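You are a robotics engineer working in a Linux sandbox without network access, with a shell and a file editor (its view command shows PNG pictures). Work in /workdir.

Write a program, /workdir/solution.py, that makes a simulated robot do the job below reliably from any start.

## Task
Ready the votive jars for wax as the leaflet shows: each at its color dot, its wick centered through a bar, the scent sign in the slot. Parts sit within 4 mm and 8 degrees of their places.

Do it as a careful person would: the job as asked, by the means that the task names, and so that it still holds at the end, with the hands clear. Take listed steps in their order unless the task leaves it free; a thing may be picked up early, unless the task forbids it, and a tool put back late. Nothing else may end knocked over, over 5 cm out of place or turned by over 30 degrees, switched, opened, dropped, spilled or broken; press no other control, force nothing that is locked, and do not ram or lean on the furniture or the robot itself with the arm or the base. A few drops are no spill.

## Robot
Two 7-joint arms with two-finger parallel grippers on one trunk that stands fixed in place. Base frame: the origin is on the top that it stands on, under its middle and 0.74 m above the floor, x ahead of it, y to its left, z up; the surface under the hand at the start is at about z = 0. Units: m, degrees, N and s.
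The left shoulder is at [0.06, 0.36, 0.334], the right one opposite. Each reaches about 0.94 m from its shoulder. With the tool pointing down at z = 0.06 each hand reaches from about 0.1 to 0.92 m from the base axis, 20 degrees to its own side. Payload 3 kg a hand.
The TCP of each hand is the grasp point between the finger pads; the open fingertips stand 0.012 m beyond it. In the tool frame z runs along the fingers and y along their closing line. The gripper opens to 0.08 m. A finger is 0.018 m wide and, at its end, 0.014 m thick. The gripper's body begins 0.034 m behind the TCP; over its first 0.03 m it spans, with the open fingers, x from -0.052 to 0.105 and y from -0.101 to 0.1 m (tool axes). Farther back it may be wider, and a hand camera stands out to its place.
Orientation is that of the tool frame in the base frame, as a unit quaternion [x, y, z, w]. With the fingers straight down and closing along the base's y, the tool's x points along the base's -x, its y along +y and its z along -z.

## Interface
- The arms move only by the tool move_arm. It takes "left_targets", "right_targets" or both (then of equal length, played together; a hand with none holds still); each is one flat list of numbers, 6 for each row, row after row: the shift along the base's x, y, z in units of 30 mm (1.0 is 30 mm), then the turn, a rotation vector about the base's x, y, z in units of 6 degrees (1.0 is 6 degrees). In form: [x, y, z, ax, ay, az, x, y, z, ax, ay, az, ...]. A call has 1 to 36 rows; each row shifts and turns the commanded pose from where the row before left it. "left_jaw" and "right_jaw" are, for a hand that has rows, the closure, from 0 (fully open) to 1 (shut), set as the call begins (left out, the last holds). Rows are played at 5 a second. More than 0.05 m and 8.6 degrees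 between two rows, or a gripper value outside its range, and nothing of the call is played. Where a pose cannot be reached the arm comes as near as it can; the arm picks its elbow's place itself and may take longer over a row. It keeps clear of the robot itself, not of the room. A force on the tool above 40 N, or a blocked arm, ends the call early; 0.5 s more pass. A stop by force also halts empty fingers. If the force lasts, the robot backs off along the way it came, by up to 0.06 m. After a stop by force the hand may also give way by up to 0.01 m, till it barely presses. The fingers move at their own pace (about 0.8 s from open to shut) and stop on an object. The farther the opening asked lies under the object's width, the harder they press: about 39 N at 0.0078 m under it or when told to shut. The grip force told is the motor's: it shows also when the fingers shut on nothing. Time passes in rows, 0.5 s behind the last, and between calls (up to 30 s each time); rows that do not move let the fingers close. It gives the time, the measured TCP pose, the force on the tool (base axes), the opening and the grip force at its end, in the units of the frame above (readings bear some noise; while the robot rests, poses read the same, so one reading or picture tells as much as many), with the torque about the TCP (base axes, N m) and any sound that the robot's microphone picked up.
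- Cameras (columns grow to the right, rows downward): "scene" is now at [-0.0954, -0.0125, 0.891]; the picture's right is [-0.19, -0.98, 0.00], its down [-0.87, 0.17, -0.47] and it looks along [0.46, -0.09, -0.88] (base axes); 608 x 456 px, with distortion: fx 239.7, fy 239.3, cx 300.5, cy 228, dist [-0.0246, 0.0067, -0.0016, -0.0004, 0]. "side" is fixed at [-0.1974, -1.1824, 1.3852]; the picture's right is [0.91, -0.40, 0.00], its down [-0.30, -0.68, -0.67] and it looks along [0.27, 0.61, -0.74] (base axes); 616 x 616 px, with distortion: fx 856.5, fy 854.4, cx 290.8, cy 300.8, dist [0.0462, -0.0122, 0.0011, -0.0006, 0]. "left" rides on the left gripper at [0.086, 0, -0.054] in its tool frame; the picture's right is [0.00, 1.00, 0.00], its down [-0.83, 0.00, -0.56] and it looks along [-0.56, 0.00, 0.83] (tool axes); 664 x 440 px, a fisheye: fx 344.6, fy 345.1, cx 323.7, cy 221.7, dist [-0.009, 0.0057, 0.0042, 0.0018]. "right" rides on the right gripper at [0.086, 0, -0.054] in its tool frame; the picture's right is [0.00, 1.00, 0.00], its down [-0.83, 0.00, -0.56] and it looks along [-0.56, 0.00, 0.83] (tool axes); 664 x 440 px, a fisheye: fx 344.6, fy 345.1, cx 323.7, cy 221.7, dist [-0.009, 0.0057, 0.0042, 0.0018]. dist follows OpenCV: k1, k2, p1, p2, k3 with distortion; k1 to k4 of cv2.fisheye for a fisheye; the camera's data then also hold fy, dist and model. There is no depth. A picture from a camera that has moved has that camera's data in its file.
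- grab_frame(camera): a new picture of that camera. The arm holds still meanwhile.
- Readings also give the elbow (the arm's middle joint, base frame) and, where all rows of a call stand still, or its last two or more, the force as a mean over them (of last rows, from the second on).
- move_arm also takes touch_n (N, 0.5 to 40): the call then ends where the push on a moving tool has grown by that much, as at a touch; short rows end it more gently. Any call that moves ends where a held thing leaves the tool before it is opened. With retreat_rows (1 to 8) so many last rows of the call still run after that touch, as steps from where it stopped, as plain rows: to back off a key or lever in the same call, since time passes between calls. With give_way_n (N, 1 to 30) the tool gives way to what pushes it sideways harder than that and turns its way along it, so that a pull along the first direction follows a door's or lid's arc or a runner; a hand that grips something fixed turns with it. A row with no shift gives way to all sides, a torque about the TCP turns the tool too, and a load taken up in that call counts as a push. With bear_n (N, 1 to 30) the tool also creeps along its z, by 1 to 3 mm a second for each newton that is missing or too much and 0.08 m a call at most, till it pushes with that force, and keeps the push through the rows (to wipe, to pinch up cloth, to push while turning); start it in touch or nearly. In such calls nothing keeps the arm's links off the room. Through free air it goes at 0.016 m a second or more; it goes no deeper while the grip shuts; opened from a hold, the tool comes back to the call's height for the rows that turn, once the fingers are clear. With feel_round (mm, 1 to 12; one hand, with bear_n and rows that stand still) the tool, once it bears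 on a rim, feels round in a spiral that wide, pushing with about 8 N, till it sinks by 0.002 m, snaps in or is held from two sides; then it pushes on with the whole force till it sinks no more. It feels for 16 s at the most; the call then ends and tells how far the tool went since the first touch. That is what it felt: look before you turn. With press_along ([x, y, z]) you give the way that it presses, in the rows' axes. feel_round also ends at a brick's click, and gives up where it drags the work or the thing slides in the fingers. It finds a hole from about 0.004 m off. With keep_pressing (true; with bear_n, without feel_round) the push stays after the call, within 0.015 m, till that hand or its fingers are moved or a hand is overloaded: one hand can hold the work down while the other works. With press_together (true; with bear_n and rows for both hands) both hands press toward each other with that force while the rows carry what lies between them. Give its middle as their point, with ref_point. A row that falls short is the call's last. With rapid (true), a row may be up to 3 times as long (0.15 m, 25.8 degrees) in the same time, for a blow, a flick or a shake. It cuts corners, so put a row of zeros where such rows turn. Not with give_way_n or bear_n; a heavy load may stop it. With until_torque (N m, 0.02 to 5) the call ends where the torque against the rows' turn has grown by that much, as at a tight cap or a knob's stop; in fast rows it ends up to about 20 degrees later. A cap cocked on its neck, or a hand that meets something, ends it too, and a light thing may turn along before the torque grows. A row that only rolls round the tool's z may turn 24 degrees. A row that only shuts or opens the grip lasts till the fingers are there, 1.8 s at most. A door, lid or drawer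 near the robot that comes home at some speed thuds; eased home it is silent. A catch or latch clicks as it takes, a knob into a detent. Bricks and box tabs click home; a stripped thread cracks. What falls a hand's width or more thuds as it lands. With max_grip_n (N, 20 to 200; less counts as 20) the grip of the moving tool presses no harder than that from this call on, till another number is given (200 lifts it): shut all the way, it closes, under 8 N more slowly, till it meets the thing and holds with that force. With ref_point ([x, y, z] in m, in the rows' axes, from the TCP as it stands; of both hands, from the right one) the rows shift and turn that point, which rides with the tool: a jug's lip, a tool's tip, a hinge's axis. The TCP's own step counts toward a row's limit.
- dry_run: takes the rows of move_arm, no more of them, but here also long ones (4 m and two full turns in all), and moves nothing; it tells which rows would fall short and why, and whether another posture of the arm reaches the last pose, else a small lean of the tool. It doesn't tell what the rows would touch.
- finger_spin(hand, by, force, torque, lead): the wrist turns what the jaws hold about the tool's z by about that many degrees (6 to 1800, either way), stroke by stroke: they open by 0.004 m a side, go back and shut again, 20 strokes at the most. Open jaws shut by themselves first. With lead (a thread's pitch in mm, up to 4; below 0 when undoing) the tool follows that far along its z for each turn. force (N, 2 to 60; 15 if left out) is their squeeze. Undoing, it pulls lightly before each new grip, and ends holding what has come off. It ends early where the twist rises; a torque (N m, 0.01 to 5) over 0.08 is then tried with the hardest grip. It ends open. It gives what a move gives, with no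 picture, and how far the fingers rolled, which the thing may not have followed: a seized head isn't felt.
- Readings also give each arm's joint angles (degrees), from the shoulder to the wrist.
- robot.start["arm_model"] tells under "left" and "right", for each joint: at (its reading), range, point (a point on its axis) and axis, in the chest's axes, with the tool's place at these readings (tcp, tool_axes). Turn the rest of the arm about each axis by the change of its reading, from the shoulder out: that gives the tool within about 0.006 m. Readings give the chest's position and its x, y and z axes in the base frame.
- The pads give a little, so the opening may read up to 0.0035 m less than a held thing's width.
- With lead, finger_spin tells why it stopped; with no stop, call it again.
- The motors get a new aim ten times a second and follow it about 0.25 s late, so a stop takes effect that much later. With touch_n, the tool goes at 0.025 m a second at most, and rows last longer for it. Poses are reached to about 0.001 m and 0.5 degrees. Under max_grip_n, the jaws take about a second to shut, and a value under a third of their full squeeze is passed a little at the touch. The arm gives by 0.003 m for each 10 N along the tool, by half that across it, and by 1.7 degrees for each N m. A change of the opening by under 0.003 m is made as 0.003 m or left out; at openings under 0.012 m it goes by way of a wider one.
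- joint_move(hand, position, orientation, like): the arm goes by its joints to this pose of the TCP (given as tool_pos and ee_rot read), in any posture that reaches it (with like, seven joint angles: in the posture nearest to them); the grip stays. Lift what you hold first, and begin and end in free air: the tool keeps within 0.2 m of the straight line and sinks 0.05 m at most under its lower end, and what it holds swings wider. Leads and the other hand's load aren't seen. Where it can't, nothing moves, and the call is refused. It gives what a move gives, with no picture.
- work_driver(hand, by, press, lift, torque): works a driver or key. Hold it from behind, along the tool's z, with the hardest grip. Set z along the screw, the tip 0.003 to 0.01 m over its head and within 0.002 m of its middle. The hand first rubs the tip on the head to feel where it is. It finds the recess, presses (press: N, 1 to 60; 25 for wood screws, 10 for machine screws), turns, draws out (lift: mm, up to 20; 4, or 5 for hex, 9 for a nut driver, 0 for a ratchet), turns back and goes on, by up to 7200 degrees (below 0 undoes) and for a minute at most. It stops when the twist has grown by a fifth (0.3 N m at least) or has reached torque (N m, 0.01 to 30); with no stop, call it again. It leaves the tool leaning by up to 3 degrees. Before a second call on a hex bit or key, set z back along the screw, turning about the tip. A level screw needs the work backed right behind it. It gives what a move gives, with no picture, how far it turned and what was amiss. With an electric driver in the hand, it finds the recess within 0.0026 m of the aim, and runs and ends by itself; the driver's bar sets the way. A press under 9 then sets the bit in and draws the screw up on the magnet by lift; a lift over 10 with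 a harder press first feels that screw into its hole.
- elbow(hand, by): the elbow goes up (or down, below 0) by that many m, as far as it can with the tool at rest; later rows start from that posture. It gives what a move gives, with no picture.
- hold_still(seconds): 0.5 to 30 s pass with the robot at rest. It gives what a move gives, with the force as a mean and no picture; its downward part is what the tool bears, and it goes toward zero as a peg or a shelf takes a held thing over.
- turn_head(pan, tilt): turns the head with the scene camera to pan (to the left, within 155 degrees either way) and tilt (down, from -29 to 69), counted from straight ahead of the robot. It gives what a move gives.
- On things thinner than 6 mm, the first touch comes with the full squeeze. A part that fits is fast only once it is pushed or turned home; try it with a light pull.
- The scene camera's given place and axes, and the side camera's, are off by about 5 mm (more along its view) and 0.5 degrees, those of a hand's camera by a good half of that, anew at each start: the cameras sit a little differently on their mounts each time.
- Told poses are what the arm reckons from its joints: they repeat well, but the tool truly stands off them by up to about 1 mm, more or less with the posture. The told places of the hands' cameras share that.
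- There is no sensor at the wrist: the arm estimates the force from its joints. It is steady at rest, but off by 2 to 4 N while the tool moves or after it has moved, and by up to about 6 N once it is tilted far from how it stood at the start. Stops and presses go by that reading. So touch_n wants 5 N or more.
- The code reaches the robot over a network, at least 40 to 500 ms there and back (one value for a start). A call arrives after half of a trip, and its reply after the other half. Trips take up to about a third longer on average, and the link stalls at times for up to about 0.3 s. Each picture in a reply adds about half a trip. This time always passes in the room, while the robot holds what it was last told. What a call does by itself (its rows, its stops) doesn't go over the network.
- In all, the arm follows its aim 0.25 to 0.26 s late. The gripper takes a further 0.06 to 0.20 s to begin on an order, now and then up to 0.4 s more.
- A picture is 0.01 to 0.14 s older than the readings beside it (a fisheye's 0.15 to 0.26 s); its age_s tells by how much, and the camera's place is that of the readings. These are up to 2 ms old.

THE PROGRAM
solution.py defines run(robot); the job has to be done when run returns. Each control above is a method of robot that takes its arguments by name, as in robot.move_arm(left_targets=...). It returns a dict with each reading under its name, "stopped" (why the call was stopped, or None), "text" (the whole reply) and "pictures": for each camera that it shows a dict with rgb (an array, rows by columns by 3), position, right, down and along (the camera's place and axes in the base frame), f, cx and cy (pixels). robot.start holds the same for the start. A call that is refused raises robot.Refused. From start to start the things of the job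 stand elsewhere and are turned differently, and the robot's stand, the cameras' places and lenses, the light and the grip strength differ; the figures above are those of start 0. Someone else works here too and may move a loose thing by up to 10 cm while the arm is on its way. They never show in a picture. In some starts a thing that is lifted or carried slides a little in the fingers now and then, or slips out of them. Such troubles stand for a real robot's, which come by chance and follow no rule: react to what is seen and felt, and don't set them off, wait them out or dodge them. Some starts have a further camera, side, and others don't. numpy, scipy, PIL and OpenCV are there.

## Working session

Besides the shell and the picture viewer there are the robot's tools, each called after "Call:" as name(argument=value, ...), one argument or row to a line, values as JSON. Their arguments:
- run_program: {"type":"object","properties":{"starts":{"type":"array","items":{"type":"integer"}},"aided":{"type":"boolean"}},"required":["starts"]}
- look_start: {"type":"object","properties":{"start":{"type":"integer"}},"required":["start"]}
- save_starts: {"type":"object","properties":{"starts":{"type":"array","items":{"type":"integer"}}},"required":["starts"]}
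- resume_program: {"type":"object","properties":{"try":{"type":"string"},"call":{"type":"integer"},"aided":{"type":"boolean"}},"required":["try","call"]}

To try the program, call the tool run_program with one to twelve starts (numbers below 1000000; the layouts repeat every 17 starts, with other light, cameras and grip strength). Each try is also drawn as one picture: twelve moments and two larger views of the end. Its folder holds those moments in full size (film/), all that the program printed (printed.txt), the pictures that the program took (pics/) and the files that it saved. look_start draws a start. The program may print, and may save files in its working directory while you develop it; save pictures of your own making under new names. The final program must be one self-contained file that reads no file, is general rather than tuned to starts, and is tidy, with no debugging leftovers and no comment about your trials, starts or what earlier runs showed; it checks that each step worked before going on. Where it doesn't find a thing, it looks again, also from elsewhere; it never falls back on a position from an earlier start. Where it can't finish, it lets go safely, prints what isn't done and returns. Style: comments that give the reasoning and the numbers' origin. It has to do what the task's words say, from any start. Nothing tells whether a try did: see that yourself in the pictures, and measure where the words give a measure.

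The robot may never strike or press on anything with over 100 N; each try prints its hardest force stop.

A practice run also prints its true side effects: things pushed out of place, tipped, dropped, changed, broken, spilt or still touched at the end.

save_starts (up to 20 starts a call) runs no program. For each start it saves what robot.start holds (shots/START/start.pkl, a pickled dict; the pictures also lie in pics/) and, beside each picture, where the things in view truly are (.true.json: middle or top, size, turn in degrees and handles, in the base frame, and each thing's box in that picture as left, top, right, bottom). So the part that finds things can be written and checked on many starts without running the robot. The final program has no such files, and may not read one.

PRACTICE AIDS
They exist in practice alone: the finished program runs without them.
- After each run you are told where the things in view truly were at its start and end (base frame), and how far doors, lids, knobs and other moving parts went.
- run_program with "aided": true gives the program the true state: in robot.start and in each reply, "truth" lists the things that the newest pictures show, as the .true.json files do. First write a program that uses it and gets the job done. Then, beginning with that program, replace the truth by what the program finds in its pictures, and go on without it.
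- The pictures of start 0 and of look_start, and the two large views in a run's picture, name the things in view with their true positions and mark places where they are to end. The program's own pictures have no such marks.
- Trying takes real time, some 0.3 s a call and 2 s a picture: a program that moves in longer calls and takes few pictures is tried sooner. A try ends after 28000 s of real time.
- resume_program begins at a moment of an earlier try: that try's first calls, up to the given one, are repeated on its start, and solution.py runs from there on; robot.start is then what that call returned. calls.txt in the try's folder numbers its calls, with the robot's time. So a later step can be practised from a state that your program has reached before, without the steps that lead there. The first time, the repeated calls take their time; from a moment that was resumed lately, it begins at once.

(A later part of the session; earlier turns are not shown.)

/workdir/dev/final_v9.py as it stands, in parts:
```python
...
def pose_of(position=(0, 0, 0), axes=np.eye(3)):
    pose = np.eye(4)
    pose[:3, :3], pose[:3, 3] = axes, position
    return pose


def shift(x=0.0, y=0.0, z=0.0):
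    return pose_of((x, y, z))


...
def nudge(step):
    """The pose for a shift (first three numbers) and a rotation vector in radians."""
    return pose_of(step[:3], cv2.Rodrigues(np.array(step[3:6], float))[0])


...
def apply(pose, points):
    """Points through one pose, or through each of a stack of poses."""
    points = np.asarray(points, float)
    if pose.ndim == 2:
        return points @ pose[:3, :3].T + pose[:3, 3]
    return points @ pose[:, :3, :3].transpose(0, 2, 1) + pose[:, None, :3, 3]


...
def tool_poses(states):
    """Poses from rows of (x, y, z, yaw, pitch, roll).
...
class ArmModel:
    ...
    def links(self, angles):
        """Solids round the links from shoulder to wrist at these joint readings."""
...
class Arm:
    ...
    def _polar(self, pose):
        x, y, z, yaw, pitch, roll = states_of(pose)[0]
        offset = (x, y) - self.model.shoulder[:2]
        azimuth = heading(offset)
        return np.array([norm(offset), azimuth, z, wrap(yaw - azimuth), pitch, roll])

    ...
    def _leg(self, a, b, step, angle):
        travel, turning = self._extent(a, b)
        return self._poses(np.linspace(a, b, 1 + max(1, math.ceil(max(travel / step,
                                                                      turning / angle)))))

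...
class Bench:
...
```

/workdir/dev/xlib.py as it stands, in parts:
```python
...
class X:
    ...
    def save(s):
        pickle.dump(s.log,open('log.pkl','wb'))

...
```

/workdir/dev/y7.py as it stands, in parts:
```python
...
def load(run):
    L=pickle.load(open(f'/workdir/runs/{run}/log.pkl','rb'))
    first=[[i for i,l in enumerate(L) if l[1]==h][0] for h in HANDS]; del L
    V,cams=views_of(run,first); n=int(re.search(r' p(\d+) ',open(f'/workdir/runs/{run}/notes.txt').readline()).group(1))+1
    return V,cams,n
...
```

```bash
cd /workdir; python3 -c "
from PIL import Image
import glob
m=Image.new('RGB',(1300,900))
for k,run in enumerate(('039_start106','040_start106')):
    fs=sorted(glob.glob(f'runs/{run}/pics/*.png'))[-2:]
    a=Image.open(fs[0]); b=Image.open(fs[1]).crop((200,150,410,300)).resize((630,450),Image.LANCZOS)
    m.paste(a,(0,450*k)); m.paste(b,(670,450*k))
m.save('v/m.png')
"; grep -h "TRUE slide" runs/0[23]*/notes.txt | sed 's/\[.*cpu[0-9]*\] //' | head -70
```

```text
TRUE slide wick bar [ 0. -2.3 0.6] tilt 0 at [ 0.351 -0.072 0.121]
TRUE slide blue [-1.7 0.8 1.1] tilt 1 at [ 0.347 -0.019 0.063]
TRUE slide scent sign [-1.5 -1. 0.1] tilt 0 at [ 0.407 -0.02 0.062]
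TRUE slide scent sign [-1.4 -1.4 2.4] tilt 5 at [ 0.405 -0.019 0.06 ]
TRUE slide scent sign [ 0.8 -0.9 1.8] tilt 4 at [ 0.405 -0.02 0.06 ]
TRUE slide scent sign [-0.3 0.8 2.2] tilt 5 at [ 0.4 -0.216 0.063]
TRUE slide scent sign [ 0.2 -3.4 4.5] tilt 4 at [ 0.4 -0.025 0.065]
TRUE slide scent sign [ 0.4 2.3 -0.3] tilt 1 at [ 0.399 -0.019 0.065]
TRUE slide scent sign [-0.9 2.6 0.7] tilt 6 at [ 0.416 -0.018 0.062]
TRUE slide scent sign [0.3 3.1 1.4] tilt 6 at [ 0.399 -0.018 0.063]
TRUE slide wick bar [-0.3 -0.4 -4.6] tilt 0 at [ 0.299 -0.118 0.115]
TRUE slide wick bar [-0.6 -0.7 1.8] tilt 0 at [ 0.3 -0.019 0.12 ]
TRUE slide wick bar [ 1.3 -0.3 -2.3] tilt 4 at [0.35 0.079 0.118]
TRUE slide scent sign [-0.1 0.4 -2.5] tilt 2 at [ 0.418 -0.023 0.061]
TRUE slide wick bar [ 0.3 -1.8 -0.5] tilt 0 at [0.346 0.079 0.118]
TRUE slide tabbed [-1.5 0.9 0.4] tilt 1 at [ 0.349 -0.07 0.128]
TRUE slide tabbed [ 0.4 -1.7 -0.5] tilt 1 at [ 0.35 -0.071 0.063]
TRUE slide tabbed [-0.4 1.3 1.2] tilt 3 at [ 0.348 -0.072 0.064]
TRUE slide tabbed [-1.7 0.6 -0. ] tilt 1 at [ 0.348 -0.071 0.063]
TRUE slide tabbed [-1.4 1.6 -0.6] tilt 1 at [ 0.347 -0.07 0.063]
TRUE slide tabbed [0.4 2. 0.4] tilt 0 at [ 0.351 -0.02 0.063]
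TRUE slide tabbed [-0.2 2.4 0.5] tilt 1 at [ 0.351 -0.02 0.063]
TRUE slide amber [ 0.3 -1. -1.8] tilt 91 at [0.16 0.158 0.037]
TRUE slide wick bar [ 1.1 0.2 -4.7] tilt 8 at [0.349 0.179 0.115]
TRUE slide wick bar [ 0.5 -0.3 -1.9] tilt 3 at [0.349 0.08 0.118]
TRUE slide wick bar [ 1.1 -1.5 0.6] tilt 1 at [0.35 0.082 0.12 ]
TRUE slide scent sign [ 0.5 -0.9 -1.7] tilt 2 at [ 0.413 -0.021 0.061]
TRUE slide wick bar [ 0.2 -0.1 -2.6] tilt 4 at [0.348 0.279 0.118]
TRUE slide wick bar [ 1. -0.6 -2.4] tilt 2 at [0.347 0.08 0.118]
TRUE slide blue [ 1.2 1.7 -0.3] tilt 0 at [ 0.349 -0.12 0.063]
TRUE slide wick bar [ 0.9 -0.8 -2.6] tilt 4 at [ 0.35 -0.119 0.117]
TRUE slide wick bar [ 2. 0.4 -2.5] tilt 5 at [ 0.35 -0.019 0.119]
TRUE slide wick bar [ 1.6 0.5 -1.1] tilt 0 at [ 0.348 -0.069 0.119]
TRUE slide wick bar [ 0.2 -1.7 0.7] tilt 1 at [ 0.349 -0.121 0.119]
TRUE slide wick bar [-0.2 -0.3 -1.9] tilt 4 at [ 0.349 -0.021 0.119]
TRUE slide scent sign [ 0.2 1.8 -3.2] tilt 5 at [ 0.417 -0.118 0.059]
TRUE slide wick bar [ 0.4 -0.3 -2.1] tilt 4 at [0.349 0.08 0.118]
TRUE slide amber [-2.4 -0.3 0.5] tilt 1 at [0.348 0.08 0.063]
```

View /workdir/v/m.png

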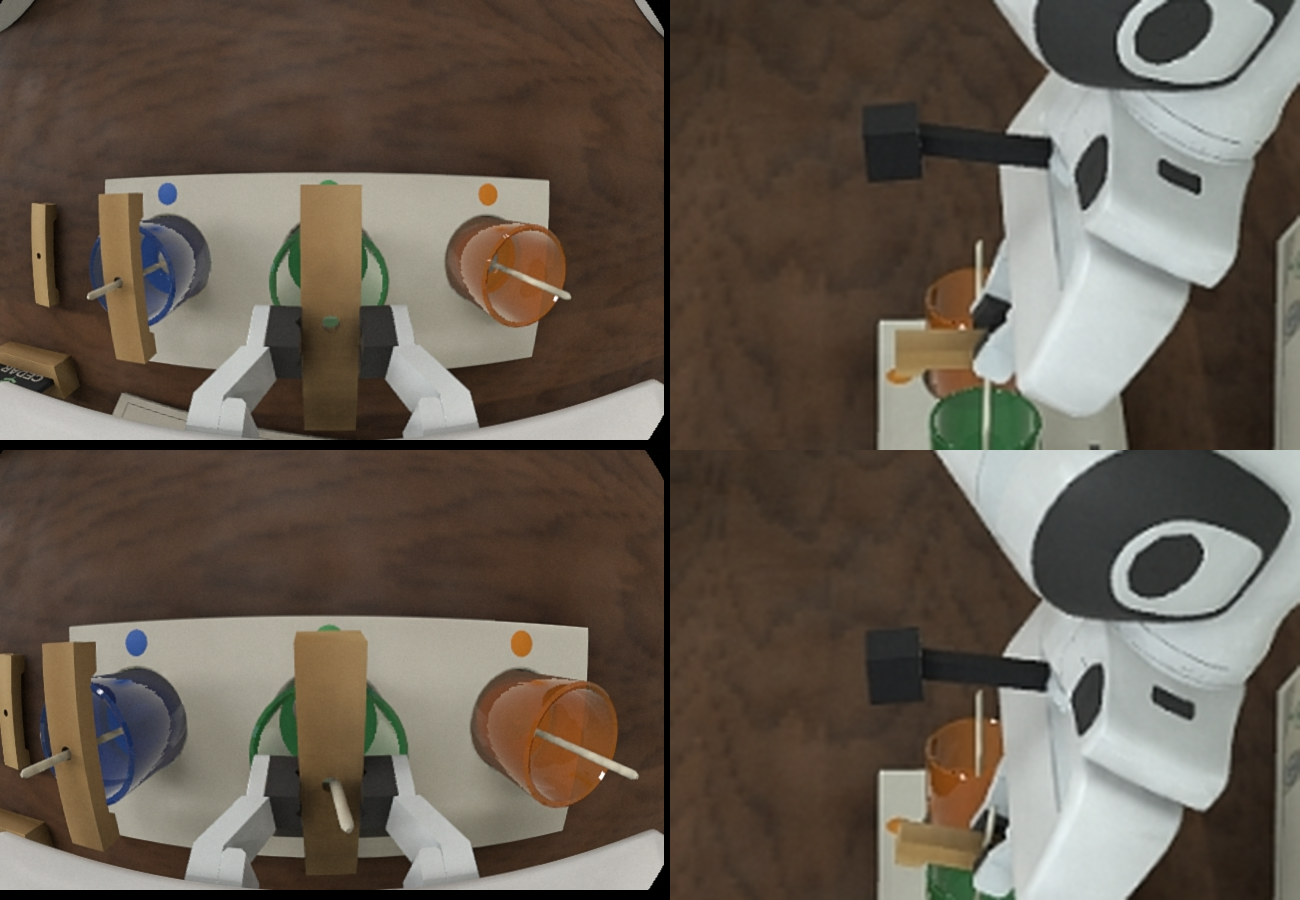

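```bash
cd /workdir; cat > solution.py <<'E'
import numpy as np
def run(robot):
    for k in range(11):
        r=robot.move_arm(right_targets=[0,0,-0.002/0.03,0,0,0]*2,touch_n=9)
        t=robot.grab_frame(camera='right')['truth']
        print(r['right_tool_pos'],r['right_wrist_force'],r['stopped'] and r['stopped'][:70],[(x['name'][-4:],x['centre'],x['tilt']) for x in t if abs(x['centre'][1]+0.02)<0.03 and x['centre'][0]<0.4])
        if r['stopped']: break
E
```

```text
(no output)
```

Call:
resume_program(
  try="036_start106",
  call=286,
  aided=true,
)

```text
start 106: the program ran to its end; ended at 511 s after 22 calls; force stops 0; side effects: wick bar is still touched; picture: runs/041_start106/film.png
truly, at the start (base frame, m): amber votive jar middle [0.233, 0.163, 0.031], turned -153.0 degrees; tabbed wick middle [0.229, -0.251, 0.045], turned -54.0 degrees; wick bar middle [0.354, -0.253, 0.007], turned -5.0 degrees; green votive jar middle [0.441, 0.281, 0.031], turned -145.0 degrees; tabbed wick middle [0.171, -0.226, 0.045], turned -71.0 degrees; wick bar middle [0.332, -0.348, 0.007], turned 12.0 degrees; blue votive jar middle [0.257, 0.293, 0.031], turned -28.0 degrees; tabbed wick middle [0.331, -0.397, 0.045], turned -124.0 degrees; wick bar middle [0.547, -0.39, 0.007], turned 177.0 degrees; scent sign middle [0.463, -0.292, 0.038], turned -88.0 degrees; leaflet middle [0.595, 0.003, 0.133], turned -98.0 degrees; sign block middle [0.463, -0.292, 0.013], turned -88.0 degrees; scent oil tin middle [0.699, -0.52, 0.055], turned 0.0 degrees
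truly, at the end (base frame, m): amber votive jar middle [0.349, 0.08, 0.041], turned -159.0 degrees; tabbed wick middle [0.35, 0.08, 0.063], turned -49.0 degrees; wick bar middle [0.354, -0.253, 0.007], turned -5.0 degrees; green votive jar middle [0.35, -0.02, 0.041], turned -146.0 degrees; tabbed wick middle [0.35, -0.119, 0.063], turned -81.0 degrees; wick bar middle [0.35, -0.02, 0.075], turned 0.0 degrees; blue votive jar middle [0.349, -0.12, 0.041], turned 1.0 degrees; tabbed wick middle [0.35, -0.019, 0.063], turned -142.0 degrees; wick bar middle [0.35, -0.12, 0.075], turned -180.0 degrees; scent sign middle [0.463, -0.292, 0.038], turned -88.0 degrees; leaflet middle [0.595, 0.003, 0.133], turned -98.0 degrees; sign block middle [0.463, -0.292, 0.013], turned -88.0 degrees
[0.3549, -0.0203, 0.1228] [-1.6, -0.7, -2.4] None [(' jar', [0.35, -0.02, 0.041], 0), (' bar', [0.349, -0.02, 0.11], 0), ('wick', [0.35, -0.019, 0.063], 0)]
[0.3552, -0.0203, 0.1189] [-1.4, -0.4, -2.2] None [(' jar', [0.35, -0.02, 0.041], 0), (' bar', [0.349, -0.02, 0.106], 0), ('wick', [0.35, -0.019, 0.063], 0)]
[0.355, -0.0203, 0.1146] [-1.7, -0.6, -1.9] None [(' jar', [0.35, -0.02, 0.041], 0), (' bar', [0.349, -0.021, 0.102], 0), ('wick', [0.35, -0.02, 0.063], 0)]
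[0.3548, -0.0206, 0.1109] [-1.0, -0.3, -1.5] None [(' jar', [0.35, -0.02, 0.041], 0), (' bar', [0.349, -0.021, 0.099], 0), ('wick', [0.35, -0.02, 0.063], 0)]
[0.355, -0.0197, 0.1068] [-1.6, -0.3, -1.6] None [(' jar', [0.35, -0.02, 0.041], 0), (' bar', [0.349, -0.02, 0.094], 0), ('wick', [0.35, -0.02, 0.063], 0)]
[0.3553, -0.0199, 0.103] [-1.8, -0.4, -1.0] None [(' jar', [0.35, -0.02, 0.041], 0), (' bar', [0.349, -0.02, 0.09], 0), ('wick', [0.35, -0.019, 0.063], 0)]
[0.3551, -0.0201, 0.099] [-2.2, -0.6, -0.9] None [(' jar', [0.35, -0.02, 0.041], 0), (' bar', [0.349, -0.02, 0.087], 0), ('wick', [0.35, -0.02, 0.063], 0)]
[0.3551, -0.0202, 0.095] [-1.6, -0.8, -1.1] None [(' jar', [0.35, -0.02, 0.041], 0), (' bar', [0.349, -0.02, 0.083], 0), ('wick', [0.35, -0.02, 0.063], 0)]
[0.3551, -0.02, 0.0915] [-1.0, -0.9, -1.2] None [(' jar', [0.35, -0.02, 0.041], 0), (' bar', [0.349, -0.02, 0.079], 0), ('wick', [0.35, -0.02, 0.063], 0)]
[0.3552, -0.02, 0.0874] [-2.1, -1.3, 1.2] None [(' jar', [0.35, -0.02, 0.041], 0), (' bar', [0.349, -0.02, 0.075], 0), ('wick', [0.35, -0.019, 0.063], 0)]
[0.3554, -0.0201, 0.0874] [-1.3, -1.2, -0.6] stopped in row 2 (right hand): the force on the tool changed by as muc [(' jar', [0.35, -0.02, 0.041], 0), (' bar', [0.35, -0.02, 0.075], 0), ('wick', [0.35, -0.019, 0.063], 0)]
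```

```bash
cd /workdir; cat > dev/k3.py <<'E'
import pickle,glob,numpy as np,sys
sys.path.insert(0,'/workdir/dev')
import final_v9 as S
from final_v9 import *
np.set_printoptions(suppress=True,linewidth=200,precision=1)
st=pickle.load(open('/workdir/shots/0/start.pkl','rb'))
class R: start=st
bench=Bench(R)
def fk(arm,q):
    m=arm.model.model; pose=shift(*arm.model.chest); P=[];A=[]
    for a,at,p,ax in zip(q,m['at'],m['point'],m['axis']):
        P.append(apply(pose,p)); A.append(pose[:3,:3]@ax)
        pose=pose@shift(*p)@nudge(np.r_[0,0,0,np.radians(a-at)*np.array(ax)])@shift(*-np.array(p))
    T=pose@pose_of(m['tcp'],np.array(m['tool_axes']).T)
    return T,np.array(P),np.array(A)
def follow(arm,q,poses,W=np.ones(7),damp=1e-4):
    q=np.array(q,float); out=[]
    for G in poses:
        for _ in range(2):
            T,P,A=fk(arm,q)
            J=np.vstack([np.cross(A,T[:3,3]-P).T,A.T])
            e=np.r_[G[:3,3]-T[:3,3],Rotation.from_matrix(G[:3,:3]@T[:3,:3].T).as_rotvec()]
            q=q+np.degrees(W*(J.T@np.linalg.solve(J*W@J.T+damp*np.eye(6),e)))
        out.append(q)
    return np.array(out)
def path(arm,a,b): return arm._leg(arm._polar(a),arm._polar(b),0.01,2)
if __name__=='__main__':
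    arm=bench.arms[1]
    far=tool_poses((0.236,0.276,0.2,0,15,0))[0]; mid=tool_poses((0.35,0,0.2,0,15,0))[0]; near=tool_poses((0.35,-0.4,0.2,0,15,0))[0]
    for q0,a,b,q1 in (([-0.5, -24.5, 0.4, 113.7, 0.1, 120.7, -0.3],arm.parking_pose,far,[39.1, 36.1, 38.3, 95.7, -8.1, 59.7, 77.2]),
        ([17.2, 62.3, 74.3, 93.1, -46.7, 72.2, 98.4],far,mid,[-38.4, 57.3, 91.1, 132.9, -48.4, 69.6, 84.1]),
        ([-32.4, 10.4, 80.6, 136.4, 1.1, 51.7, 47.8],mid,near,[-126.0, 50.0, 115.0, 159.3, -44.3, 73.7, 29.5]),
        ([-153.2, 29.2, 143.7, 162.0, -20.9, 59.6, 9.9],near,arm.parking_pose,[-128.7, 33.4, 143.4, 113.4, -8.8, 122.3, 21.0])):
        print(follow(arm,q0,path(arm,a,b))[-1],q1)
    T,P,A=fk(bench.arms[0],[-143.5, 80.9, 72.7, 143.4, -85.3, 51.6, -33.5]); print(P*1000,A*100)
    print([ (apply(s.pose,s.samples)[:,1].max()+s.pad).round(3) for s in bench.arms[0].model.links([-143.5, 80.9, 72.7, 143.4, -85.3, 51.6, -33.5])])
E
python3 dev/k3.py
```

```text
[45.7 33.5 30.2 96.1 -2.2 58.8 73.5] [39.1, 36.1, 38.3, 95.7, -8.1, 59.7, 77.2]
[-38.1  57.5  90.8 132.6 -48.5  70.   84.3] [-38.4, 57.3, 91.1, 132.9, -48.4, 69.6, 84.1]
[-128.9   46.1  117.7  160.   -41.2   70.8   26.6] [-126.0, 50.0, 115.0, 159.3, -44.3, 73.7, 29.5]
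[-147.2   27.6  155.5  113.6   -5.   121.3   12.2] [-128.7, 33.4, 143.4, 113.4, -8.8, 122.3, 21.0]
[[  60.1  360.1  334.1]
 [  60.1  360.1  334.1]
 [-190.8  545.7  384. ]
 [-147.   611.3  359.9]
 [ 215.1  694.   232.1]
 [ 215.1  694.   232.1]
 [ 335.6  687.6  164.1]] [[   0.     0.  -100. ]
 [ -59.5  -80.4    0. ]
 [  79.4  -58.7  -15.8]
 [ -29.8  -14.9  -94.3]
 [ -95.3   -0.3   30.2]
 [  -7.2   97.3  -21.8]
 [ -36.2   17.8   91.5]]
[np.float64(0.476), np.float64(0.685), np.float64(0.821), np.float64(0.614), np.float64(0.679), np.float64(0.769), np.float64(0.45)]
```

```bash
cd /workdir; cat runs/036_start107/printed.txt; awk '{d=$2-p; p=$2; printf "%s:%s%s ", $1,substr($4,1,1),(d>2.5?sprintf("(%.0f)",d):"")}' runs/036_start107/calls.txt | fold -w 200
```

```text
Trying again, since the left hand ended 225 mm and 15 degrees off its goal (stopped in row 8 (left hand): the arm was blocked; the commanded pose is now the measured one).
The jars are ready for wax.
1:m 2:m 3:d 4:m(3) 5:d 6:m 7:m 8:m 9:d 10:m 11:d 12:m(3) 13:h 14:g 15:d 16:m(4) 17:h 18:g 19:d 20:m 21:h 22:g 23:d 24:m 25:h 26:g 27:d 28:m(3) 29:h 30:g 31:d 32:m 33:h 34:g 35:d 36:m 37:h 38:g 39:d 40
:m 41:h 42:g 43:d 44:m(5) 45:d 46:m(3) 47:h 48:g 49:d 50:m(3) 51:h 52:g 53:d 54:m 55:h 56:g 57:d 58:m(4) 59:h 60:g 61:d 62:m(3) 63:h 64:g 65:d 66:m(3) 67:h(31) 68:g 69:d 70:m 71:h 72:g 73:d(30) 74:m(5
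) 75:d 76:h 77:g 78:m(3) 79:h 80:g 81:m(3) 82:m 83:h 84:g 85:d 86:m(3) 87:h 88:g 89:m 90:m 91:m(3) 92:m 93:m 94:h 95:g 96:d 97:m 98:d 99:h 100:g 101:m(3) 102:h 103:g 104:m(3) 105:m 106:h 107:g 108:d 1
09:m(3) 110:h 111:g 112:m 113:m 114:m(3) 115:m 116:m 117:h 118:g 119:d 120:m(4) 121:d 122:m(6) 123:d 124:d 125:m 126:d 127:d 128:m(6) 129:d 130:m(4) 131:d 132:h 133:g 134:m(3) 135:h 136:g 137:m(3) 138
:m 139:h 140:g 141:d 142:m(5) 143:h 144:g 145:m 146:m 147:m(3) 148:m 149:m 150:h 151:g 152:d(6) 153:m(6) 154:d 155:h 156:g 157:m(3) 158:h 159:g 160:m(4) 161:m 162:h 163:g 164:d 165:m(4) 166:h 167:g 16
8:m 169:m 170:m(7) 171:m 172:m 173:m 174:h 175:g 176:d(5) 177:m(3) 178:d 179:h 180:g 181:m(3) 182:h 183:g 184:m(3) 185:m 186:h 187:g 188:d 189:m(3) 190:h 191:g 192:m 193:m 194:m(7) 195:m 196:m 197:m 1
98:h 199:g 200:d 201:m(5) 202:d 203:h 204:g 205:m(3) 206:h 207:g 208:m(3) 209:m 210:h 211:g 212:d 213:m(4) 214:h 215:g 216:m 217:m 218:m(7) 219:m 220:m 221:h 222:g 223:d 224:m(6) 225:d 226:h 227:g 228
:m(3) 229:h 230:g 231:m(3) 232:m 233:h 234:g 235:d 236:m(3) 237:h 238:g 239:m 240:m 241:m(5) 242:m 243:m 244:h 245:g 246:d 247:m(3) 248:d 249:h 250:g 251:m(3) 252:h 253:g 254:m(3) 255:m 256:h 257:g 25
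8:d 259:m(5) 260:h 261:g 262:m 263:m 264:m(5) 265:m(3) 266:m 267:h 268:g 269:d 270:m(3) 271:d 272:m(4) 273:d 274:h 275:g 276:m(3) 277:h 278:g 279:m(3) 280:m 281:h 282:g 283:d 284:m(4) 285:h 286:g 287:
m 288:m 289:m(5) 290:m 291:m 292:h 293:g 294:d 295:m(4) 296:d 297:h 298:g 299:m(3) 300:h 301:g 302:m(3) 303:m 304:m 305:h 306:g 307:d 308:m(4) 309:m 310:h 311:g 312:m 313:m 314:m 315:m 316:m 317:m 318
:m 319:m 320:h 321:g 322:d 323:m(6) 324:h 325:g 326:d 327:m(3) 328:h 329:g 330:d 331:m(5) 332:h 333:g 334:d 335:m(4) 
```

View /workdir/runs/036_start107/film.png

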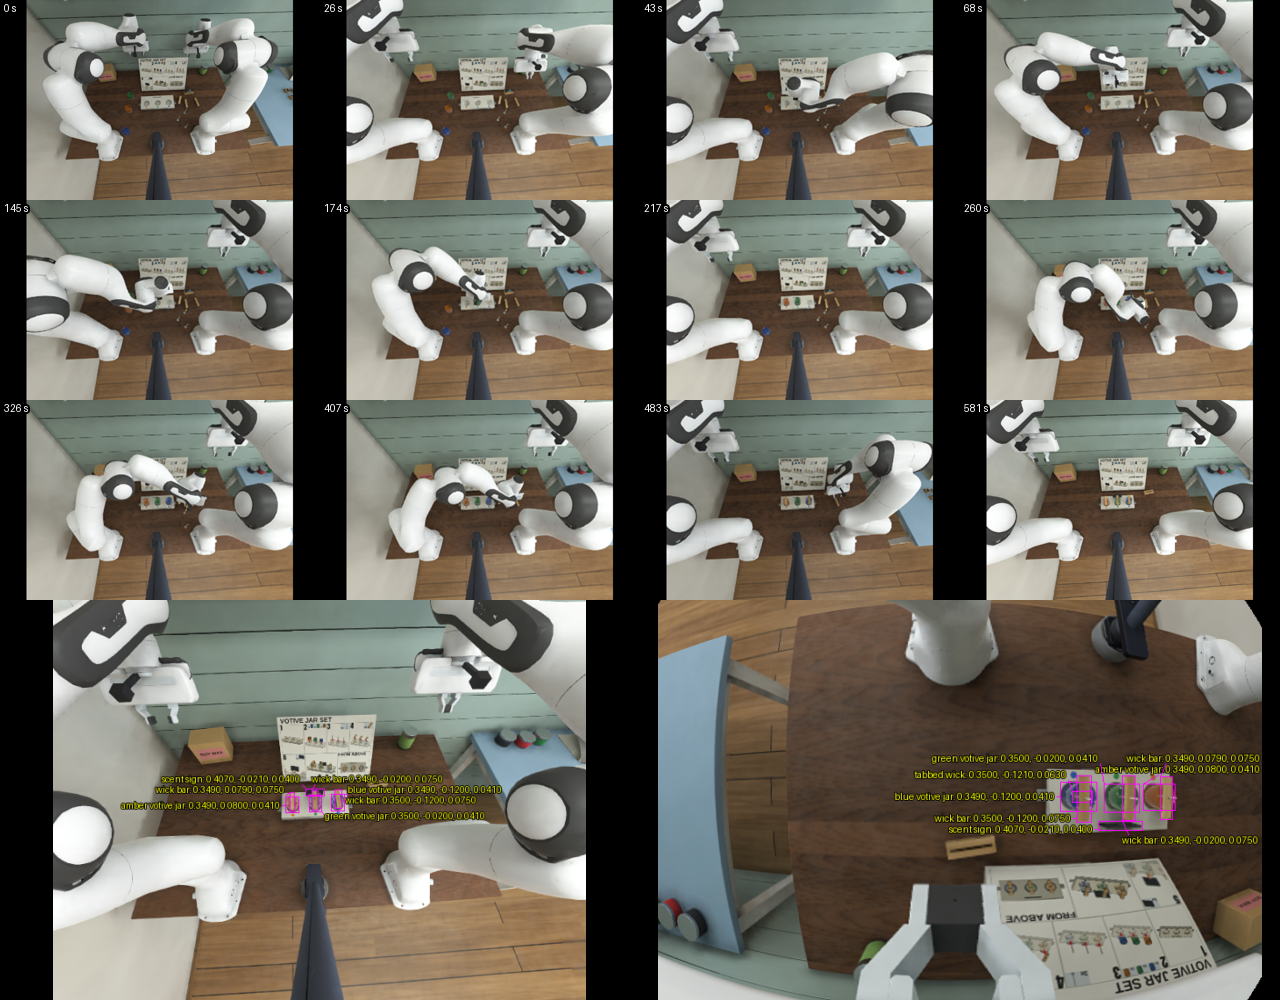

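```bash
cd /workdir; cat > solution.py <<'E'
import numpy as np
def run(robot):
    s=robot.start
    for k,v in s.items():
        if k not in ('pictures','arm_model','text','truth'): print(k,v)
    for cam in ('scene','side','left'):
        try: robot.grab_frame(camera=cam)
        except Exception as e: print(cam,e)
E
```

```text
(no output)
```

Call:
resume_program(
  try="036_start107",
  call=6,
)

```text
start 107: the program ran to its end; ended at 8 s after 3 calls; force stops 0; side effects: none; picture: runs/042_start107/film.png
truly, at the start (base frame, m): amber votive jar middle [0.295, 0.233, 0.031], turned 83.0 degrees; tabbed wick middle [0.186, -0.185, 0.045], turned -123.0 degrees; wick bar middle [0.373, -0.229, 0.007], turned -19.0 degrees; green votive jar middle [0.428, 0.224, 0.031], turned 39.0 degrees; tabbed wick middle [0.248, -0.253, 0.045], turned -62.0 degrees; wick bar middle [0.336, -0.282, 0.007], turned -1.0 degrees; blue votive jar middle [0.105, 0.237, 0.031], turned -134.0 degrees; tabbed wick middle [0.123, -0.241, 0.045], turned -63.0 degrees; wick bar middle [0.345, -0.382, 0.007], turned -170.0 degrees; scent sign middle [0.45, -0.324, 0.038], turned -81.0 degrees; scent oil tin middle [0.699, -0.52, 0.055], turned 0.0 degrees; leaflet middle [0.591, -0.086, 0.133], turned -91.0 degrees; sign block middle [0.45, -0.324, 0.013], turned -81.0 degrees; soy wax box middle [0.689, 0.48, 0.07], turned -84.0 degrees
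truly, at the end (base frame, m): amber votive jar middle [0.295, 0.233, 0.031], turned 83.0 degrees; tabbed wick middle [0.186, -0.185, 0.045], turned -123.0 degrees; wick bar middle [0.373, -0.229, 0.007], turned -19.0 degrees; green votive jar middle [0.428, 0.224, 0.031], turned 39.0 degrees; tabbed wick middle [0.248, -0.253, 0.045], turned -62.0 degrees; wick bar middle [0.336, -0.282, 0.007], turned -1.0 degrees; blue votive jar middle [0.105, 0.237, 0.031], turned -134.0 degrees; tabbed wick middle [0.123, -0.241, 0.045], turned -63.0 degrees; wick bar middle [0.345, -0.382, 0.007], turned -170.0 degrees; scent sign middle [0.45, -0.324, 0.038], turned -81.0 degrees; soy wax box middle [0.689, 0.48, 0.07], turned -84.0 degrees
stopped stopped in row 8 (left hand): the arm was blocked; the commanded pose is now the measured one
clock 7.3
left_tool_pos [0.5371, 0.2705, 0.4133]
left_ee_rot [0.001, 0.992, -0.001, -0.13]
left_wrist_force [-0.7, 1.0, 0.6]
left_ft_torque [0.02, -0.19, -0.03]
left_opening 0.0799
left_grasp_force 0.1
left_joint angles [7.8, -4.0, 1.7, 109.0, 2.6, 89.7, 9.0]
left_elbow [0.119, 0.3491, 0.655]
right_tool_pos [0.3602, -0.36, 0.5199]
right_ee_rot [0.0, 0.966, 0.002, -0.26]
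right_wrist_force [0.2, -0.5, 0.0]
right_ft_torque [-0.03, 0.11, -0.01]
right_opening 0.0799
right_grasp_force 0.1
right_joint angles [0.6, -24.3, -0.5, 113.6, 0.0, 120.8, 0.1]
right_elbow [0.0052, -0.361, 0.6561]
left joints allow a turn about the tool's z of [210.0, -110.0]
the left wrist leant on something, up to 35 N 
chest position [-0.0, -0.0001, 0.334]
chest axes [[1.0, 0.0001, 0.0], [-0.0001, 1.0, 0.0], [0.0, 0.0, 1.0]]
head pan, tilt [-3.3, 62.0]
stops so far 1
stopped in row 8 (left hand) the arm was blocked; the commanded pose is now the measured one
```

Call:
save_starts(
  starts=[106,107],
)

```text
shots/106: start.pkl, pics/000_scene.true.json, pics/000_right.true.json, pics/000_left.true.json, pics/000_side.true.json
shots/107: start.pkl, pics/000_scene.true.json, pics/000_right.true.json, pics/000_left.true.json, pics/000_side.true.json
```

```bash
cd /workdir; ls runs/042_start107/pics | grep png; python3 -c "
from PIL import Image
import glob,pickle
fs=sorted(glob.glob('runs/042_start107/pics/*.png'))[-3:]+['runs/042_start107/pics/000_scene.png']
ims=[Image.open(f) for f in fs]
m=Image.new('RGB',(1300,1060))
for i,p in zip(ims,[(0,0),(0,460),(670,0),(670,460)]): m.paste(i,p)
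m.save('v/m.png'); print(fs)
s=pickle.load(open('shots/107/start.pkl','rb')); print({k:v for k,v in s.items() if 'pos' in k or 'joint' in k or 'elbow' in k})
"
```

```text
009_scene.png
010_side.png
011_left.pngTraceback (most recent call last):
  File "<string>", line 5, in <module>
    ims=[Image.open(f) for f in fs]
         ~~~~~~~~~~^^^
    fp = builtins.open(filename, "rb")
FileNotFoundError: [Errno 2] No such file or directory: 'runs/042_start107/pics/000_scene.png'
```

View /workdir/v/m.png

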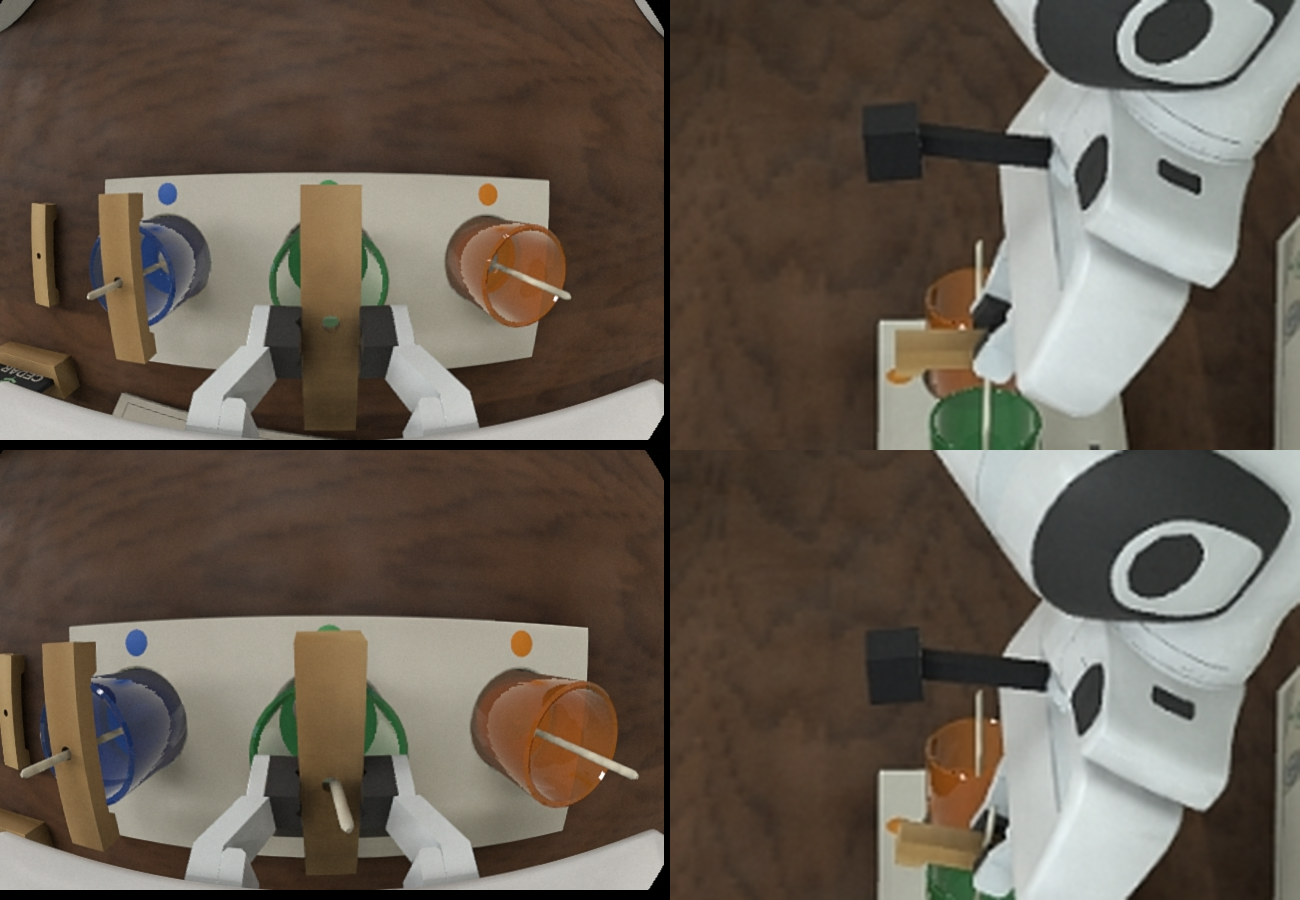

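```bash
cd /workdir; python3 -c "
from PIL import Image
import glob,pickle
fs=sorted(glob.glob('runs/042_start107/pics/*.png'))[-3:]+['shots/107/pics/000_scene.png']
ims=[Image.open(f) for f in fs]
m=Image.new('RGB',(1300,1060))
for i,p in zip(ims,[(0,0),(0,460),(670,0),(670,460)]): m.paste(i,p)
m.save('v/m.png'); print(fs)
s=pickle.load(open('shots/107/start.pkl','rb')); print({k:v for k,v in s.items() if 'pos' in k or 'joint' in k or 'elbow' in k})
"; cat runs/042_start107/pics/010_side.json; ls shots | tr '\n' ' '
```

```text
['runs/042_start107/pics/009_scene.png', 'runs/042_start107/pics/010_side.png', 'runs/042_start107/pics/011_left.png', 'shots/107/pics/000_scene.png']
{'left_tool_pos': [0.682, 0.1323, 0.2841], 'left_joint angles': [15.4, 22.3, 5.5, 95.3, -2.3, 62.5, 21.6], 'left_elbow': [0.2471, 0.2999, 0.5951], 'right_tool_pos': [0.6946, -0.3599, 0.2402], 'right_joint angles': [0.6, 20.0, -0.7, 105.4, 0.3, 54.6, -0.2], 'right_elbow': [0.2458, -0.359, 0.603], 'chest position': [-0.0, -0.0001, 0.334]}
{"position": [0.5028, -1.1385, 0.9153], "right": [0.9807, 0.1956, 0.0], "down": [0.1216, -0.6094, -0.7835], "along": [-0.1533, 0.7684, -0.6214], "f": 856.5, "cx": 290.8, "cy": 300.8, "fy": 854.4, "dist": [0.0462, -0.0122, 0.0011, -0.0006, 0], "model": "radial", "age_s": 0.046}0 1 10 106 107 11 12 13 14 15 16 17 2 3 4 5 51 6 68 69 7 70 71 72 73 74 75 76 77 78 79 8 80 81 82 83 84 85 9 
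```

View /workdir/v/m.png

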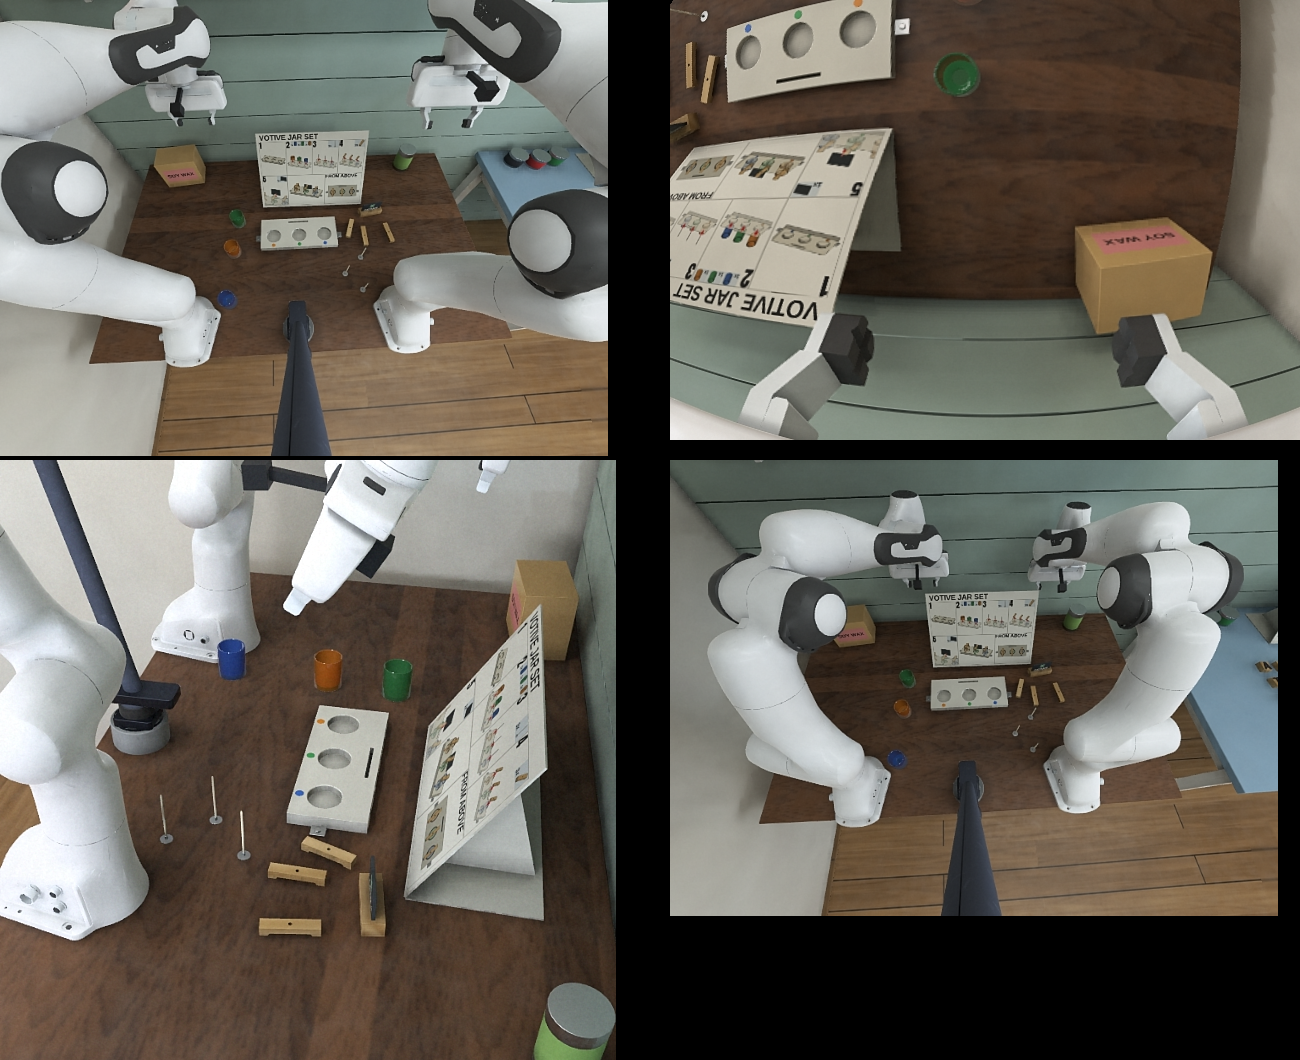

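```bash
cd /workdir; cat > solution.py <<'E'
import numpy as np
def run(robot):
    for pan,tilt in ((0,15),(45,15),(-45,15)):
        robot.turn_head(pan=pan,tilt=tilt); robot.hold_still(seconds=0.5)
        robot.grab_frame(camera='scene')
E
```

```text
(no output)
```

Call:
resume_program(
  try="036_start107",
  call=6,
)

```text
start 107: the program ran to its end; ended at 16 s after 9 calls; force stops 0; side effects: none; picture: runs/044_start107/film.png
truly, at the start (base frame, m): amber votive jar middle [0.295, 0.233, 0.031], turned 83.0 degrees; tabbed wick middle [0.186, -0.185, 0.045], turned -123.0 degrees; wick bar middle [0.373, -0.229, 0.007], turned -19.0 degrees; green votive jar middle [0.428, 0.224, 0.031], turned 39.0 degrees; tabbed wick middle [0.248, -0.253, 0.045], turned -62.0 degrees; wick bar middle [0.336, -0.282, 0.007], turned -1.0 degrees; blue votive jar middle [0.105, 0.237, 0.031], turned -134.0 degrees; tabbed wick middle [0.123, -0.241, 0.045], turned -63.0 degrees; wick bar middle [0.345, -0.382, 0.007], turned -170.0 degrees; scent sign middle [0.45, -0.324, 0.038], turned -81.0 degrees; scent oil tin middle [0.699, -0.52, 0.055], turned 0.0 degrees; leaflet middle [0.591, -0.086, 0.133], turned -91.0 degrees; sign block middle [0.45, -0.324, 0.013], turned -81.0 degrees; soy wax box middle [0.689, 0.48, 0.07], turned -84.0 degrees
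truly, at the end (base frame, m): amber votive jar middle [0.295, 0.233, 0.031], turned 83.0 degrees; tabbed wick middle [0.186, -0.185, 0.045], turned -123.0 degrees; wick bar middle [0.373, -0.229, 0.007], turned -19.0 degrees; green votive jar middle [0.428, 0.224, 0.031], turned 39.0 degrees; tabbed wick middle [0.248, -0.253, 0.045], turned -62.0 degrees; wick bar middle [0.336, -0.282, 0.007], turned -1.0 degrees; blue votive jar middle [0.105, 0.237, 0.031], turned -134.0 degrees; tabbed wick middle [0.123, -0.241, 0.045], turned -63.0 degrees; wick bar middle [0.345, -0.382, 0.007], turned -170.0 degrees; scent sign middle [0.45, -0.324, 0.038], turned -81.0 degrees; soy wax box middle [0.689, 0.48, 0.07], turned -84.0 degrees
```

```bash
cd /workdir; ls runs/044_start107/pics | grep png; python3 -c "
from PIL import Image
import glob,pickle
fs=sorted(glob.glob('runs/044_start107/pics/*scene.png'))[-3:]
ims=[Image.open(f) for f in fs]
m=Image.new('RGB',(1220,920))
for i,p in zip(ims,[(0,0),(0,460),(610,0)]): m.paste(i,p)
m.save('v/m.png'); print(fs)
for f in fs: print(open(f[:-3]+'json').read())
"
```

```text
012_scene.png
015_scene.png
018_scene.png
['runs/044_start107/pics/012_scene.png', 'runs/044_start107/pics/015_scene.png', 'runs/044_start107/pics/018_scene.png']
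{"position": [-0.0631, 0.0001, 0.9619], "right": [0.0008, -1.0, 0.0], "down": [-0.259, -0.0002, -0.9659], "along": [0.9659, 0.0007, -0.259], "f": 246.2, "cx": 300.5, "cy": 228.0, "fy": 245.8, "dist": [-0.0246, 0.0067, -0.0016, -0.0004, 0], "model": "radial", "age_s": 0.029}
{"position": [-0.0914, 0.0684, 0.9619], "right": [0.7066, -0.7077, 0.0], "down": [-0.1833, -0.183, -0.9659], "along": [0.6835, 0.6825, -0.259], "f": 246.2, "cx": 300.5, "cy": 228.0, "fy": 245.8, "dist": [-0.0246, 0.0067, -0.0016, -0.0004, 0], "model": "radial", "age_s": 0.054}
{"position": [-0.0914, -0.0684, 0.9619], "right": [-0.7065, -0.7077, 0.0], "down": [-0.1833, 0.183, -0.9659], "along": [0.6836, -0.6824, -0.259], "f": 246.2, "cx": 300.5, "cy": 228.0, "fy": 245.8, "dist": [-0.0246, 0.0067, -0.0016, -0.0004, 0], "model": "radial", "age_s": 0.055}
```

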